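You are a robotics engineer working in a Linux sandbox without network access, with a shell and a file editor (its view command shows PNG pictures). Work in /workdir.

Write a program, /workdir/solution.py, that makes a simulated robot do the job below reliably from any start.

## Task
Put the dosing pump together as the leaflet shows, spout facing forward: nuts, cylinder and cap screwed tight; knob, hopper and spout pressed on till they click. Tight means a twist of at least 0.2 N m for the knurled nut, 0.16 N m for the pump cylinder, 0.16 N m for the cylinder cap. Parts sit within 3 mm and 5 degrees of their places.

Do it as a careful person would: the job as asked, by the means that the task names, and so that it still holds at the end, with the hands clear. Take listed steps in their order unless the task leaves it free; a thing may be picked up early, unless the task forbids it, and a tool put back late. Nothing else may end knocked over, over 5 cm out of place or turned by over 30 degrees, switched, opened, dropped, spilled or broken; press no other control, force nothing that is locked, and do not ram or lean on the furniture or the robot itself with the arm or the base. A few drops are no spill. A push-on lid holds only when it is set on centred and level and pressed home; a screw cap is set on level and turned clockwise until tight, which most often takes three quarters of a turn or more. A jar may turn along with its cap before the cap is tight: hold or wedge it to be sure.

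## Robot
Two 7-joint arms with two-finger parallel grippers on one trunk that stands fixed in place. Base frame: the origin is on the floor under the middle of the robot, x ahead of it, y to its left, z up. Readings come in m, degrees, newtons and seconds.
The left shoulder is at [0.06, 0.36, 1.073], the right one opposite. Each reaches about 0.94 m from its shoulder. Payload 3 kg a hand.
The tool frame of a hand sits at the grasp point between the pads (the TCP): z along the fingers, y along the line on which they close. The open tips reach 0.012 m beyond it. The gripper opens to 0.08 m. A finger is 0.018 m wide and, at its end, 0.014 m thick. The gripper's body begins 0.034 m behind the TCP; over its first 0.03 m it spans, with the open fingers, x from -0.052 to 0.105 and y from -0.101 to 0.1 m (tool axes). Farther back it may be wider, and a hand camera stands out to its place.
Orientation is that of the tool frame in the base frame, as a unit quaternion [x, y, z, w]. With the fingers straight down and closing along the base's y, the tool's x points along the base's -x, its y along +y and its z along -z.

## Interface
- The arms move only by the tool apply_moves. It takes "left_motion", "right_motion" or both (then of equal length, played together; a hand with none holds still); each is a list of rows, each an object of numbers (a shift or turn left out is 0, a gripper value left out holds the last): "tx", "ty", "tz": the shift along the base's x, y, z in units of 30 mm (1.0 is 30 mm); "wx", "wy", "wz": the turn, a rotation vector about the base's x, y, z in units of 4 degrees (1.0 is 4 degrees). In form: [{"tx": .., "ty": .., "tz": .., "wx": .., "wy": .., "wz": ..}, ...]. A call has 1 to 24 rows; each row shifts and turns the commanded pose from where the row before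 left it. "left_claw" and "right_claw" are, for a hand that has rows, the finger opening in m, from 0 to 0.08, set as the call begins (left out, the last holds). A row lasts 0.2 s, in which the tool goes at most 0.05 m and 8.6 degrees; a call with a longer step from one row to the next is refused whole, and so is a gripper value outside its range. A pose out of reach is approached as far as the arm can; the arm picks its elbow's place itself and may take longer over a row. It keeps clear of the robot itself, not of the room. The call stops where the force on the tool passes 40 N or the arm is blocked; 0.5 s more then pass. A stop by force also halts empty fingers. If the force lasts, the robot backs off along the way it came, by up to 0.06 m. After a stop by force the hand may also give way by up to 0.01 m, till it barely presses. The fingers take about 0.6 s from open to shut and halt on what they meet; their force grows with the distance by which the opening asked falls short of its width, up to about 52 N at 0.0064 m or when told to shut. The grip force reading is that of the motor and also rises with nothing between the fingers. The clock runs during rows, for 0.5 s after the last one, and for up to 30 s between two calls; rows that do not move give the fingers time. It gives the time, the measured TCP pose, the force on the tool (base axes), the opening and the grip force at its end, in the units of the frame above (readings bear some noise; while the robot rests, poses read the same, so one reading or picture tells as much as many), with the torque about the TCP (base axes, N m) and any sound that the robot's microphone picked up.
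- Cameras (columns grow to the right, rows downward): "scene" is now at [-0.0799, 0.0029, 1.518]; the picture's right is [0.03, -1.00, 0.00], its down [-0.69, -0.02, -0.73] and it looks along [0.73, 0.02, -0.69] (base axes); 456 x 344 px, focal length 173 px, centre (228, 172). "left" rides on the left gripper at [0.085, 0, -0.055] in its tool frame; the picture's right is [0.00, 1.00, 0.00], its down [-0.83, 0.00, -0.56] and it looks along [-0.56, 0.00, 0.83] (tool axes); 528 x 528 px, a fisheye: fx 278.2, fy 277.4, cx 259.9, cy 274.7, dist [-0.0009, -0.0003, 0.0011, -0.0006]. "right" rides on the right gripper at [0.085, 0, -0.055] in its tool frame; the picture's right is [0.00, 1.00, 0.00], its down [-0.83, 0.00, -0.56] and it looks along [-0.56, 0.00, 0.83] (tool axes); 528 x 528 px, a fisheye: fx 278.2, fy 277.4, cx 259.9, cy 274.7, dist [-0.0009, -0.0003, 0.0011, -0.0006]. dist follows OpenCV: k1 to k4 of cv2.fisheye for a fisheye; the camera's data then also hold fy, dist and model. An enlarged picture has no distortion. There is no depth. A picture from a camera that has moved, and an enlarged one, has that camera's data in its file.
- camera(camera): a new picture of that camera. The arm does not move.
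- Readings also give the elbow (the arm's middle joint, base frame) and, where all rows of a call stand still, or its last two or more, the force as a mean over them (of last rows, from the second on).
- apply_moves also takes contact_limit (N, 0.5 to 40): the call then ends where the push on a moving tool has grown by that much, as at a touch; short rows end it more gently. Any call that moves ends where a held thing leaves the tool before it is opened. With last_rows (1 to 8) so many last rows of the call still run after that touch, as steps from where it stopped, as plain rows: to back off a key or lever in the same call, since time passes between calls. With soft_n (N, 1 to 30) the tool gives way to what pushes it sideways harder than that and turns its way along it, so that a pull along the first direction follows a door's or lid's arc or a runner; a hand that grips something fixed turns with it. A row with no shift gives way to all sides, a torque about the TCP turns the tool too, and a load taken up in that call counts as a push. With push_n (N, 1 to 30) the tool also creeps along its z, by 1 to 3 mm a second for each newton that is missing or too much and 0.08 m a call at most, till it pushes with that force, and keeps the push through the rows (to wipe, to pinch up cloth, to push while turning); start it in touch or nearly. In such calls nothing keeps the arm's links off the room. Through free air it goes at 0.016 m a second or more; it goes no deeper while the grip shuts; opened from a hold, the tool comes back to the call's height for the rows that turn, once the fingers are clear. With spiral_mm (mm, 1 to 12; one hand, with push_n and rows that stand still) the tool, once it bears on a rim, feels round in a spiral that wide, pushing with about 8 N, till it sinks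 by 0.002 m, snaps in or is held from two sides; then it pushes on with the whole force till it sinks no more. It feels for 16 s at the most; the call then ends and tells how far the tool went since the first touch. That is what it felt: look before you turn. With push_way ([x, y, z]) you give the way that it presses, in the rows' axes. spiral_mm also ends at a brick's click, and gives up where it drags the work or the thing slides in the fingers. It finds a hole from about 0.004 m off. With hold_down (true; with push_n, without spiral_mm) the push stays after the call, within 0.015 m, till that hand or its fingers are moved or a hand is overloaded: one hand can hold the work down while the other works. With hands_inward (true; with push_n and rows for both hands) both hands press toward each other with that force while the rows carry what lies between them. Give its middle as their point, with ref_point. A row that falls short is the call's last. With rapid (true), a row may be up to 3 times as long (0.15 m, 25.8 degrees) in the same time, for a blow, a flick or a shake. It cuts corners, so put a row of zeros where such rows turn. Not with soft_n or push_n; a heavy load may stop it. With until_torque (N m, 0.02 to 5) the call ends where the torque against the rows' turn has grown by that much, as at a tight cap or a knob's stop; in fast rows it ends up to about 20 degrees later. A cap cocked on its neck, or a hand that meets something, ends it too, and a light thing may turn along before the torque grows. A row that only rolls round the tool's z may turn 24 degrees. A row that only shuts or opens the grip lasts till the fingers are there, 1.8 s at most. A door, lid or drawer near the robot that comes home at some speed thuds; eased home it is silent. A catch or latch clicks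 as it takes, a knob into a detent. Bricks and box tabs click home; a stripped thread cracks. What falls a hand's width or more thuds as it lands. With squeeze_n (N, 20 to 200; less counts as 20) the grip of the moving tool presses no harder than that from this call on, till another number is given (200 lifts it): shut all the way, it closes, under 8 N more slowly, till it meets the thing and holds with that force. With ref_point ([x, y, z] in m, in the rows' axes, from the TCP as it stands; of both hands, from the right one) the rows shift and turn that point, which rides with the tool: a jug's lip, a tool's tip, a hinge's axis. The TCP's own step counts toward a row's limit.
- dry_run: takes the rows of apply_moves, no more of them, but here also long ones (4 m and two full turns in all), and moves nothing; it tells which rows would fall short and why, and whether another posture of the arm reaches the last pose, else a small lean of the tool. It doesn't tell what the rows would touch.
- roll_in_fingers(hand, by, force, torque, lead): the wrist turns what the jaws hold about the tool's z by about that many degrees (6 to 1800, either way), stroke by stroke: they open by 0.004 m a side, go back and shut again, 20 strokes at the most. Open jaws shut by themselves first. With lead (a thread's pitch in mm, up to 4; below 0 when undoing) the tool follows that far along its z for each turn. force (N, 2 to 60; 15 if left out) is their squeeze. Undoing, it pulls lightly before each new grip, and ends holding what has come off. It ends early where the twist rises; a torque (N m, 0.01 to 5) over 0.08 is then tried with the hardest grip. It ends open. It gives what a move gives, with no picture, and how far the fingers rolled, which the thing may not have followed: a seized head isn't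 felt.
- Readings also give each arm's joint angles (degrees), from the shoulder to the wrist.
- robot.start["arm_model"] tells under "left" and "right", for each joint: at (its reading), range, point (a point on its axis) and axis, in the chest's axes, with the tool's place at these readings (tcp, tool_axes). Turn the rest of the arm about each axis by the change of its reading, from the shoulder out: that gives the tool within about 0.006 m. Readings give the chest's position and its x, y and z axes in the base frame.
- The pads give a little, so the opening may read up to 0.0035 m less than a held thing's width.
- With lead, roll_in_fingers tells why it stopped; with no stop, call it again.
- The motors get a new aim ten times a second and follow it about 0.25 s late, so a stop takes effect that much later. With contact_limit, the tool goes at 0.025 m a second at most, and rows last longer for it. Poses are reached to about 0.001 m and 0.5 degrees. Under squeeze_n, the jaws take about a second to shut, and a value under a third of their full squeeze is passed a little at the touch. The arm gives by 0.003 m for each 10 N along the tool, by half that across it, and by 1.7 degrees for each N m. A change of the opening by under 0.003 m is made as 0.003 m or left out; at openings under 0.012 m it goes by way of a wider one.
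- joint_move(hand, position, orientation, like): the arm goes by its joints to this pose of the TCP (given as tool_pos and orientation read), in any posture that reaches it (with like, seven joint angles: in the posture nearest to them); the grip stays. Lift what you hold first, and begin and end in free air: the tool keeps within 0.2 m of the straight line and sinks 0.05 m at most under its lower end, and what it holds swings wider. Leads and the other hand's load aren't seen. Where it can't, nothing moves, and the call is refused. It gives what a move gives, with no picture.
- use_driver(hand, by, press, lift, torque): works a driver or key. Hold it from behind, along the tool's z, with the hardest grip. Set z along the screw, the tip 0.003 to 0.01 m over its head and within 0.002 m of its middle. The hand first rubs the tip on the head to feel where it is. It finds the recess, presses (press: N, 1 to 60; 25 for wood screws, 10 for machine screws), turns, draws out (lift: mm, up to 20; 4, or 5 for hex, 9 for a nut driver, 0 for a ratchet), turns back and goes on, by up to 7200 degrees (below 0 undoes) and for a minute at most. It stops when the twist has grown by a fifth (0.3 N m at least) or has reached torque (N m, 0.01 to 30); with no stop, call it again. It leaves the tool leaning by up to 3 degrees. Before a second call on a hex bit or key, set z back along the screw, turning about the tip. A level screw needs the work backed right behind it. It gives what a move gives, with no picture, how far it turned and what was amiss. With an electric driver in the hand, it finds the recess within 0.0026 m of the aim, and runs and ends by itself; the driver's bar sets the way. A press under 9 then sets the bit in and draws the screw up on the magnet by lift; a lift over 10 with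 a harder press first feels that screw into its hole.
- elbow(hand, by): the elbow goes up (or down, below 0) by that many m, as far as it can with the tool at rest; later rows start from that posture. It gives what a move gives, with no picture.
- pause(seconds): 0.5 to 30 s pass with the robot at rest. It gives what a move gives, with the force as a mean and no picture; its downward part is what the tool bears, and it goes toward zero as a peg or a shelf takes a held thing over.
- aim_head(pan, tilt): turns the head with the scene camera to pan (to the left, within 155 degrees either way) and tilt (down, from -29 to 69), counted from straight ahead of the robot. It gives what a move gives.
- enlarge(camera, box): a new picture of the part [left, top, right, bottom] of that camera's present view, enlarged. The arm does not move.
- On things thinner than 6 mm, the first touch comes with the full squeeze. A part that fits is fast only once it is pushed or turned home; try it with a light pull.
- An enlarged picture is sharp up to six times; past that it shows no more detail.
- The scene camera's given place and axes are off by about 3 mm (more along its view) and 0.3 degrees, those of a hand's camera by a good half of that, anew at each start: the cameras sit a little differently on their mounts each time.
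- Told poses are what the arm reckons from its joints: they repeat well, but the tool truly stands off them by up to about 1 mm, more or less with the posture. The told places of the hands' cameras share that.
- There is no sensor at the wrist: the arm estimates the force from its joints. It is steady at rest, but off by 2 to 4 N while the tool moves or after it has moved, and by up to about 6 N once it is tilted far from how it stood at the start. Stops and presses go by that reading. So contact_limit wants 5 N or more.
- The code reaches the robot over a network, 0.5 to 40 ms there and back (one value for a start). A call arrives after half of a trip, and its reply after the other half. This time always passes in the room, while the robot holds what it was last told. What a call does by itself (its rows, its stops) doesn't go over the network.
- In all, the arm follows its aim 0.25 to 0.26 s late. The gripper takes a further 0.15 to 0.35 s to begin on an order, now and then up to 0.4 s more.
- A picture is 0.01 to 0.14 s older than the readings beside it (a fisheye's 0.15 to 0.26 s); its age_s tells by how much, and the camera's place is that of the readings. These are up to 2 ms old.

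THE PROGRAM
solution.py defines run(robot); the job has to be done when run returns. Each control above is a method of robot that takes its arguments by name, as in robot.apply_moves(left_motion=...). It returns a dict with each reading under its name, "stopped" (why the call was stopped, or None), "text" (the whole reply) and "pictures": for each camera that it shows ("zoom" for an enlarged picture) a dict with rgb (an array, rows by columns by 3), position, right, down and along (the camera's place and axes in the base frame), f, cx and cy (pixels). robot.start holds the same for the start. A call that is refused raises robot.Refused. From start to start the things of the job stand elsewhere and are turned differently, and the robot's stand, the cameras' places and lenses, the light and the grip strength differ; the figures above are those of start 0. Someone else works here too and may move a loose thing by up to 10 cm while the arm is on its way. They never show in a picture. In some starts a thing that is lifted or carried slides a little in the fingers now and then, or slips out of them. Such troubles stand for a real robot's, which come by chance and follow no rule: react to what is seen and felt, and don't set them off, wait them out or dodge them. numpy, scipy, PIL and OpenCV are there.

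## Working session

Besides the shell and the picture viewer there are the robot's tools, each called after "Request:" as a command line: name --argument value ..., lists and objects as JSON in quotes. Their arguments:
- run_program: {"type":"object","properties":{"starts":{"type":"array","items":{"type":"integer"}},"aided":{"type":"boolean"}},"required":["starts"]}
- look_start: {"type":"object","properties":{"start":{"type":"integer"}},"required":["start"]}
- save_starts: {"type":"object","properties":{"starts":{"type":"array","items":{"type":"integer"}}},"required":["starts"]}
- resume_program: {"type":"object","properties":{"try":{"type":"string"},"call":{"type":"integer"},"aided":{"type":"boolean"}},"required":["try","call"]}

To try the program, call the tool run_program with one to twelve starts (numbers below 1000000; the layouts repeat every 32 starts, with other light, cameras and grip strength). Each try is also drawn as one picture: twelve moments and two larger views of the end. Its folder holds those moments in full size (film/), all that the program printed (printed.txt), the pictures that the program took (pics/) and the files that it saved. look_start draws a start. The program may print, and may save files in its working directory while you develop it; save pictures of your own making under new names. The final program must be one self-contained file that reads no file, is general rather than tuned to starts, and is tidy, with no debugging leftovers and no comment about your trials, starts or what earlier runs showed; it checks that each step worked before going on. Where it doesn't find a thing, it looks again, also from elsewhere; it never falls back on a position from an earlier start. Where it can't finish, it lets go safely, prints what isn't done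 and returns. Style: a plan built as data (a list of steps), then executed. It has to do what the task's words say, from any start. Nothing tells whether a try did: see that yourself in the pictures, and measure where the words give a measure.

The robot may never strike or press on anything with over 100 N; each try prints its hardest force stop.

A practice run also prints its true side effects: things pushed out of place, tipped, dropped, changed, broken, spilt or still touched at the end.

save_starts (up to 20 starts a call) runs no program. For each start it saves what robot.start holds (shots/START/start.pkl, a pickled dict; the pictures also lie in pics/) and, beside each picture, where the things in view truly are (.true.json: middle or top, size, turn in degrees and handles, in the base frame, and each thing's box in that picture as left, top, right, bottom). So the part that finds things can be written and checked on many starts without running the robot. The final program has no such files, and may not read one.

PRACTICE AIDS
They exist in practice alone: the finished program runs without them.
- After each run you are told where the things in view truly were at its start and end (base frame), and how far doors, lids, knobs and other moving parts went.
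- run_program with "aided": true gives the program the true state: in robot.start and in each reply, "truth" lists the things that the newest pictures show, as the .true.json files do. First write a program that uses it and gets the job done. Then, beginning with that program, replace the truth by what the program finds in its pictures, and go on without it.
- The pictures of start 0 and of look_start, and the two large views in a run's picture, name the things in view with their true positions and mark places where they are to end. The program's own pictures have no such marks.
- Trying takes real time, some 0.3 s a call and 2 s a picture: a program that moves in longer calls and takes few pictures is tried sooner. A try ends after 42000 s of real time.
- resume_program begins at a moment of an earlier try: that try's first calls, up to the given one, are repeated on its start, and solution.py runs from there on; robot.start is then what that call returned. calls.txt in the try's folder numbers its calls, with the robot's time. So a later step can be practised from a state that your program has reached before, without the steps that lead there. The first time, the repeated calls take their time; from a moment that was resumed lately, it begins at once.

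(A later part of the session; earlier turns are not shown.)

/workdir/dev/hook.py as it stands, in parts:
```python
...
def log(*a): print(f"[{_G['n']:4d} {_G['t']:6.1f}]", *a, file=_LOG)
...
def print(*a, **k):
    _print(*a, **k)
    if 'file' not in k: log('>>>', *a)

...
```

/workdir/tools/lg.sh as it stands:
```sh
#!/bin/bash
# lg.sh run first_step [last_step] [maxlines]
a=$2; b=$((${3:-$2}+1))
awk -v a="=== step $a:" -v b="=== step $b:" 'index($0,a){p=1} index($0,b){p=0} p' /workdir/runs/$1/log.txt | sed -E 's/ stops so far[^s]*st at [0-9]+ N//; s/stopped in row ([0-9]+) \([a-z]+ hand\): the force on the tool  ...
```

Request:
run_program --starts '[4,6,9,10]' --aided true

```text
start 4: the program ran to its end; ended at 834 s after 587 calls; force stops 0; side effects: none; picture: runs/032_start4/film.png
truly, at the start (base frame, m): pump stand middle [0.819, 0.115, 0.78], turned 100.0 degrees; valve block middle [0.74, 0.522, 0.76], turned 1.0 degrees; pump gasket middle [0.741, 0.441, 0.758], turned 1.0 degrees; valve cover middle [0.743, 0.36, 0.755], turned 1.0 degrees; valve seat middle [0.728, -0.127, 0.757], turned -90.0 degrees; valve ball middle [0.662, -0.127, 0.753], turned -90.0 degrees; valve seat middle [0.729, -0.203, 0.757], turned -90.0 degrees; valve ball middle [0.663, -0.203, 0.753], turned -90.0 degrees; pump piston middle [0.861, -0.202, 0.795], turned -90.0 degrees; knurled nut middle [0.663, -0.279, 0.754], turned -90.0 degrees; knurled nut middle [0.729, -0.279, 0.754], turned -90.0 degrees; pump cylinder middle [0.86, -0.126, 0.783], turned -90.0 degrees; cylinder cap middle [0.794, -0.126, 0.753], turned -90.0 degrees; piston knob middle [0.795, -0.202, 0.756], turned -90.0 degrees; pump hopper middle [0.861, -0.278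, 0.791], turned -90.0 degrees; pump spout middle [0.791, -0.293, 0.767], turned 0.0 degrees
truly, at the end (base frame, m): pump stand middle [0.655, 0.007, 0.78], turned -179.0 degrees; valve block middle [0.655, 0.008, 0.769], turned 2.0 degrees; pump gasket middle [0.656, 0.008, 0.785], turned 1.0 degrees; valve cover middle [0.655, 0.008, 0.797], turned -179.0 degrees; valve seat middle [0.6, 0.006, 0.778], turned -73.0 degrees; valve ball middle [0.71, 0.009, 0.78], turned -89.0 degrees; valve seat middle [0.71, 0.009, 0.778], turned -72.0 degrees; valve ball middle [0.6, 0.006, 0.78], turned -72.0 degrees; pump piston middle [0.655, 0.007, 0.862], turned -74.0 degrees; knurled nut middle [0.748, 0.01, 0.816], turned -97.0 degrees; knurled nut middle [0.562, 0.005, 0.816], turned -83.0 degrees; pump cylinder middle [0.655, 0.008, 0.835], turned -67.0 degrees; cylinder cap middle [0.794, -0.126, 0.753], turned -90.0 degrees; piston knob middle [0.795, -0.202, 0.756], turned -90.0 degrees; pump hopper middle [0.861, -0.278, 0.791], turned -90.0 degrees; pump spout middle [0.791, -0.293, 0.767], turned 0.0 degrees
Done: finding the parts
Done: bringing the stand within reach
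Done: setting the block in
Done: setting the seat in on the IN side
Done: setting the seat in on the OUT side
Done: setting the ball in on the IN side
Done: setting the ball in on the OUT side
Done: setting the gasket in
Setback in setting the cover in: the cover didn't go in
Done: setting the cover in
Done: setting the nut in on the IN side and screwing it tight
Done: setting the nut in on the OUT side and screwing it tight
Done: setting the cylinder in and screwing it tight
Setback in setting the piston in: the piston is not at its place
Setback in setting the piston in: the piston is nowhere to be seen
Setback in setting the piston in: the piston is nowhere to be seen
Setback in setting the piston in: the piston is nowhere to be seen
Setback in setting the piston in: the piston is nowhere to be seen
Not done: setting the piston in
Not done: setting the cap in and screwing it tight
Not done: setting the knob in and pressing it on
Not done: setting the hopper in on the IN side and pressing it on
Not done: setting the spout in on the OUT side and pressing it on

start 6: the program ran to its end; ended at 920 s after 470 calls; force stops 0; side effects: none; picture: runs/032_start6/film.png
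truly, at the start (base frame, m): pump stand middle [0.781, 0.16, 0.78], turned 173.0 degrees; valve block middle [0.716, 0.477, 0.76], turned -4.0 degrees; pump gasket middle [0.71, 0.396, 0.758], turned -4.0 degrees; valve cover middle [0.704, 0.316, 0.755], turned -4.0 degrees; valve seat middle [0.676, -0.122, 0.757], turned -88.0 degrees; valve ball middle [0.61, -0.124, 0.753], turned -88.0 degrees; valve seat middle [0.679, -0.198, 0.757], turned -88.0 degrees; valve ball middle [0.613, -0.2, 0.753], turned -88.0 degrees; pump piston middle [0.811, -0.194, 0.795], turned -88.0 degrees; knurled nut middle [0.615, -0.276, 0.754], turned -88.0 degrees; knurled nut middle [0.681, -0.274, 0.754], turned -88.0 degrees; pump cylinder middle [0.808, -0.118, 0.783], turned -88.0 degrees; cylinder cap middle [0.742, -0.12, 0.753], turned -88.0 degrees; piston knob middle [0.745, -0.196, 0.756], turned -88.0 degrees; pump hopper middle [0.813, -0.27, 0.791], turned -88.0 degrees; pump spout middle [0.742, -0.287, 0.767], turned 2.0 degrees
truly, at the end (base frame, m): pump stand middle [0.658, 0.032, 0.78], turned 163.0 degrees; valve block middle [0.658, 0.033, 0.769], turned -17.0 degrees; pump gasket middle [0.657, 0.032, 0.785], turned -16.0 degrees; valve cover middle [0.658, 0.033, 0.797], turned 163.0 degrees; valve seat middle [0.711, 0.017, 0.778], turned -79.0 degrees; valve ball middle [0.711, 0.017, 0.78], turned -74.0 degrees; valve seat middle [0.605, 0.048, 0.778], turned -58.0 degrees; valve ball middle [0.605, 0.048, 0.78], turned -73.0 degrees; pump piston middle [0.658, 0.033, 0.862], turned -59.0 degrees; knurled nut middle [0.747, 0.005, 0.816], turned -93.0 degrees; knurled nut middle [0.569, 0.059, 0.816], turned -75.0 degrees; pump cylinder middle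 [0.658, 0.033, 0.835], turned -70.0 degrees; cylinder cap middle [0.742, -0.12, 0.753], turned -88.0 degrees; piston knob middle [0.745, -0.196, 0.756], turned -88.0 degrees; pump hopper middle [0.813, -0.27, 0.791], turned -88.0 degrees; pump spout middle [0.742, -0.287, 0.767], turned 2.0 degrees
Done: finding the parts
Done: bringing the stand within reach
Done: setting the block in
Done: setting the seat in on the IN side
Done: setting the seat in on the OUT side
Done: setting the ball in on the IN side
Done: setting the ball in on the OUT side
Done: setting the gasket in
Done: setting the cover in
Done: setting the nut in on the IN side and screwing it tight
Done: setting the nut in on the OUT side and screwing it tight
Done: setting the cylinder in and screwing it tight
Setback in setting the piston in: the piston is not at its place
Setback in setting the piston in: the piston is not where it was
Setback in setting the piston in: the piston is not where it was
Setback in setting the piston in: the piston is nowhere to be seen
Setback in setting the piston in: the piston is nowhere to be seen
Not done: setting the piston in
Not done: setting the cap in and screwing it tight
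Not done: setting the knob in and pressing it on
Not done: setting the hopper in on the IN side and pressing it on
Not done: setting the spout in on the OUT side and pressing it on

start 9: the program ran to its end; ended at 764 s after 492 calls; force stops 0; side effects: none; picture: runs/032_start9/film.png
truly, at the start (base frame, m): pump stand middle [0.768, 0.025, 0.78], turned -6.0 degrees; valve block middle [0.684, 0.417, 0.76], turned 26.0 degrees; pump gasket middle [0.72, 0.345, 0.758], turned 26.0 degrees; valve cover middle [0.756, 0.272, 0.755], turned 26.0 degrees; valve seat middle [0.698, -0.208, 0.757], turned -84.0 degrees; valve ball middle [0.633, -0.215, 0.753], turned -84.0 degrees; valve seat middle [0.707, -0.284, 0.757], turned -84.0 degrees; valve ball middle [0.641, -0.291, 0.753], turned -84.0 degrees; pump piston middle [0.838, -0.269, 0.795], turned -84.0 degrees; knurled nut middle [0.65, -0.367, 0.754], turned -84.0 degrees; knurled nut middle [0.715, -0.359, 0.754], turned -84.0 degrees; pump cylinder middle [0.83, -0.194, 0.783], turned -84.0 degrees; cylinder cap middle [0.764, -0.201, 0.753], turned -84.0 degrees; piston knob middle [0.772, -0.276, 0.756], turned -84.0 degrees; pump hopper middle [0.846, -0.345, 0.791], turned -84.0 degrees; pump spout middle [0.778, -0.367, 0.767], turned 6.0 degrees
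truly, at the end (base frame, m): pump stand middle [0.669, -0.033, 0.78], turned 19.0 degrees; valve block middle [0.669, -0.033, 0.769], turned 19.0 degrees; pump gasket middle [0.669, -0.033, 0.785], turned 19.0 degrees; valve cover middle [0.669, -0.033, 0.797], turned 19.0 degrees; valve seat middle [0.721, -0.015, 0.778], turned -61.0 degrees; valve ball middle [0.617, -0.05, 0.78], turned -66.0 degrees; valve seat middle [0.617, -0.05, 0.778], turned -66.0 degrees; valve ball middle [0.721, -0.014, 0.78], turned -65.0 degrees; pump piston middle [0.669, -0.033, 0.862], turned -64.0 degrees; knurled nut middle [0.581, -0.063, 0.816], turned -71.0 degrees; knurled nut middle [0.757, -0.003, 0.816], turned -66.0 degrees; pump cylinder middle [0.669, -0.033, 0.835], turned -65.0 degrees; cylinder cap middle [0.764, -0.201, 0.753], turned -84.0 degrees; piston knob middle [0.772, -0.276, 0.756], turned -84.0 degrees; pump hopper middle [0.846, -0.345, 0.791], turned -84.0 degrees; pump spout middle [0.777, -0.367, 0.767], turned 6.0 degrees
Done: finding the parts
Done: bringing the stand within reach
Done: setting the block in
Done: setting the seat in on the IN side
Done: setting the seat in on the OUT side
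Done: setting the ball in on the IN side
Done: setting the ball in on the OUT side
Done: setting the gasket in
Done: setting the cover in
Done: setting the nut in on the IN side and screwing it tight
Done: setting the nut in on the OUT side and screwing it tight
Done: setting the cylinder in and screwing it tight
Setback in setting the piston in: the piston is not at its place
Setback in setting the piston in: the piston is nowhere to be seen
Setback in setting the piston in: the piston is nowhere to be seen
Setback in setting the piston in: the piston is nowhere to be seen
Setback in setting the piston in: the piston is not where it was
Not done: setting the piston in
Not done: setting the cap in and screwing it tight
Not done: setting the knob in and pressing it on
Not done: setting the hopper in on the IN side and pressing it on
Not done: setting the spout in on the OUT side and pressing it on

start 10: the program ran to its end; ended at 645 s after 327 calls; force stops 0; side effects: none; picture: runs/032_start10/film.png
truly, at the start (base frame, m): pump stand middle [0.801, 0.004, 0.78], turned 78.0 degrees; valve block middle [0.768, 0.39, 0.76], turned -2.0 degrees; pump gasket middle [0.765, 0.309, 0.758], turned -2.0 degrees; valve cover middle [0.761, 0.228, 0.755], turned -2.0 degrees; valve seat middle [0.721, -0.212, 0.757], turned -98.0 degrees; valve ball middle [0.656, -0.203, 0.753], turned -98.0 degrees; valve seat middle [0.711, -0.287, 0.757], turned -98.0 degrees; valve ball middle [0.646, -0.279, 0.753], turned -98.0 degrees; pump piston middle [0.842, -0.305, 0.795], turned -98.0 degrees; knurled nut middle [0.636, -0.354, 0.754], turned -98.0 degrees; knurled nut middle [0.701, -0.363, 0.754], turned -98.0 degrees; pump cylinder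 middle [0.852, -0.229, 0.783], turned -98.0 degrees; cylinder cap middle [0.787, -0.221, 0.753], turned -98.0 degrees; piston knob middle [0.777, -0.296, 0.756], turned -98.0 degrees; pump hopper middle [0.832, -0.38, 0.791], turned -98.0 degrees; pump spout middle [0.76, -0.385, 0.767], turned -8.0 degrees
truly, at the end (base frame, m): pump stand middle [0.658, -0.028, 0.78], turned 39.0 degrees; valve block middle [0.658, -0.028, 0.769], turned 39.0 degrees; pump gasket middle [0.657, -0.028, 0.785], turned 39.0 degrees; valve cover middle [0.658, -0.027, 0.797], turned 39.0 degrees; valve seat middle [0.615, -0.062, 0.778], turned -89.0 degrees; valve ball middle [0.701, 0.006, 0.78], turned -88.0 degrees; valve seat middle [0.701, 0.006, 0.778], turned -76.0 degrees; valve ball middle [0.616, -0.062, 0.78], turned -74.0 degrees; pump piston middle [0.658, -0.027, 0.862], turned -73.0 degrees; knurled nut middle [0.585, -0.086, 0.816], turned -93.0 degrees; knurled nut middle [0.73, 0.03, 0.816], turned -95.0 degrees; pump cylinder middle [0.658, -0.027, 0.835], turned -71.0 degrees; cylinder cap middle [0.787, -0.221, 0.753], turned -98.0 degrees; piston knob middle [0.777, -0.296, 0.756], turned -98.0 degrees; pump hopper middle [0.832, -0.38, 0.791], turned -98.0 degrees; pump spout middle [0.76, -0.385, 0.767], turned -8.0 degrees
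Done: finding the parts
Done: bringing the stand within reach
Done: setting the block in
Done: setting the seat in on the IN side
Done: setting the seat in on the OUT side
Done: setting the ball in on the IN side
Done: setting the ball in on the OUT side
Done: setting the gasket in
Done: setting the cover in
Done: setting the nut in on the IN side and screwing it tight
Done: setting the nut in on the OUT side and screwing it tight
Done: setting the cylinder in and screwing it tight
Setback in setting the piston in: the piston is not at its place
Setback in setting the piston in: no hand can take the piston to its place
Setback in setting the piston in: no hand can take the piston to its place
Setback in setting the piston in: no hand can take the piston to its place
Setback in setting the piston in: no hand can take the piston to its place
Not done: setting the piston in
Not done: setting the cap in and screwing it tight
Not done: setting the knob in and pressing it on
Not done: setting the hopper in on the IN side and pressing it on
Not done: setting the spout in on the OUT side and pressing it on
```

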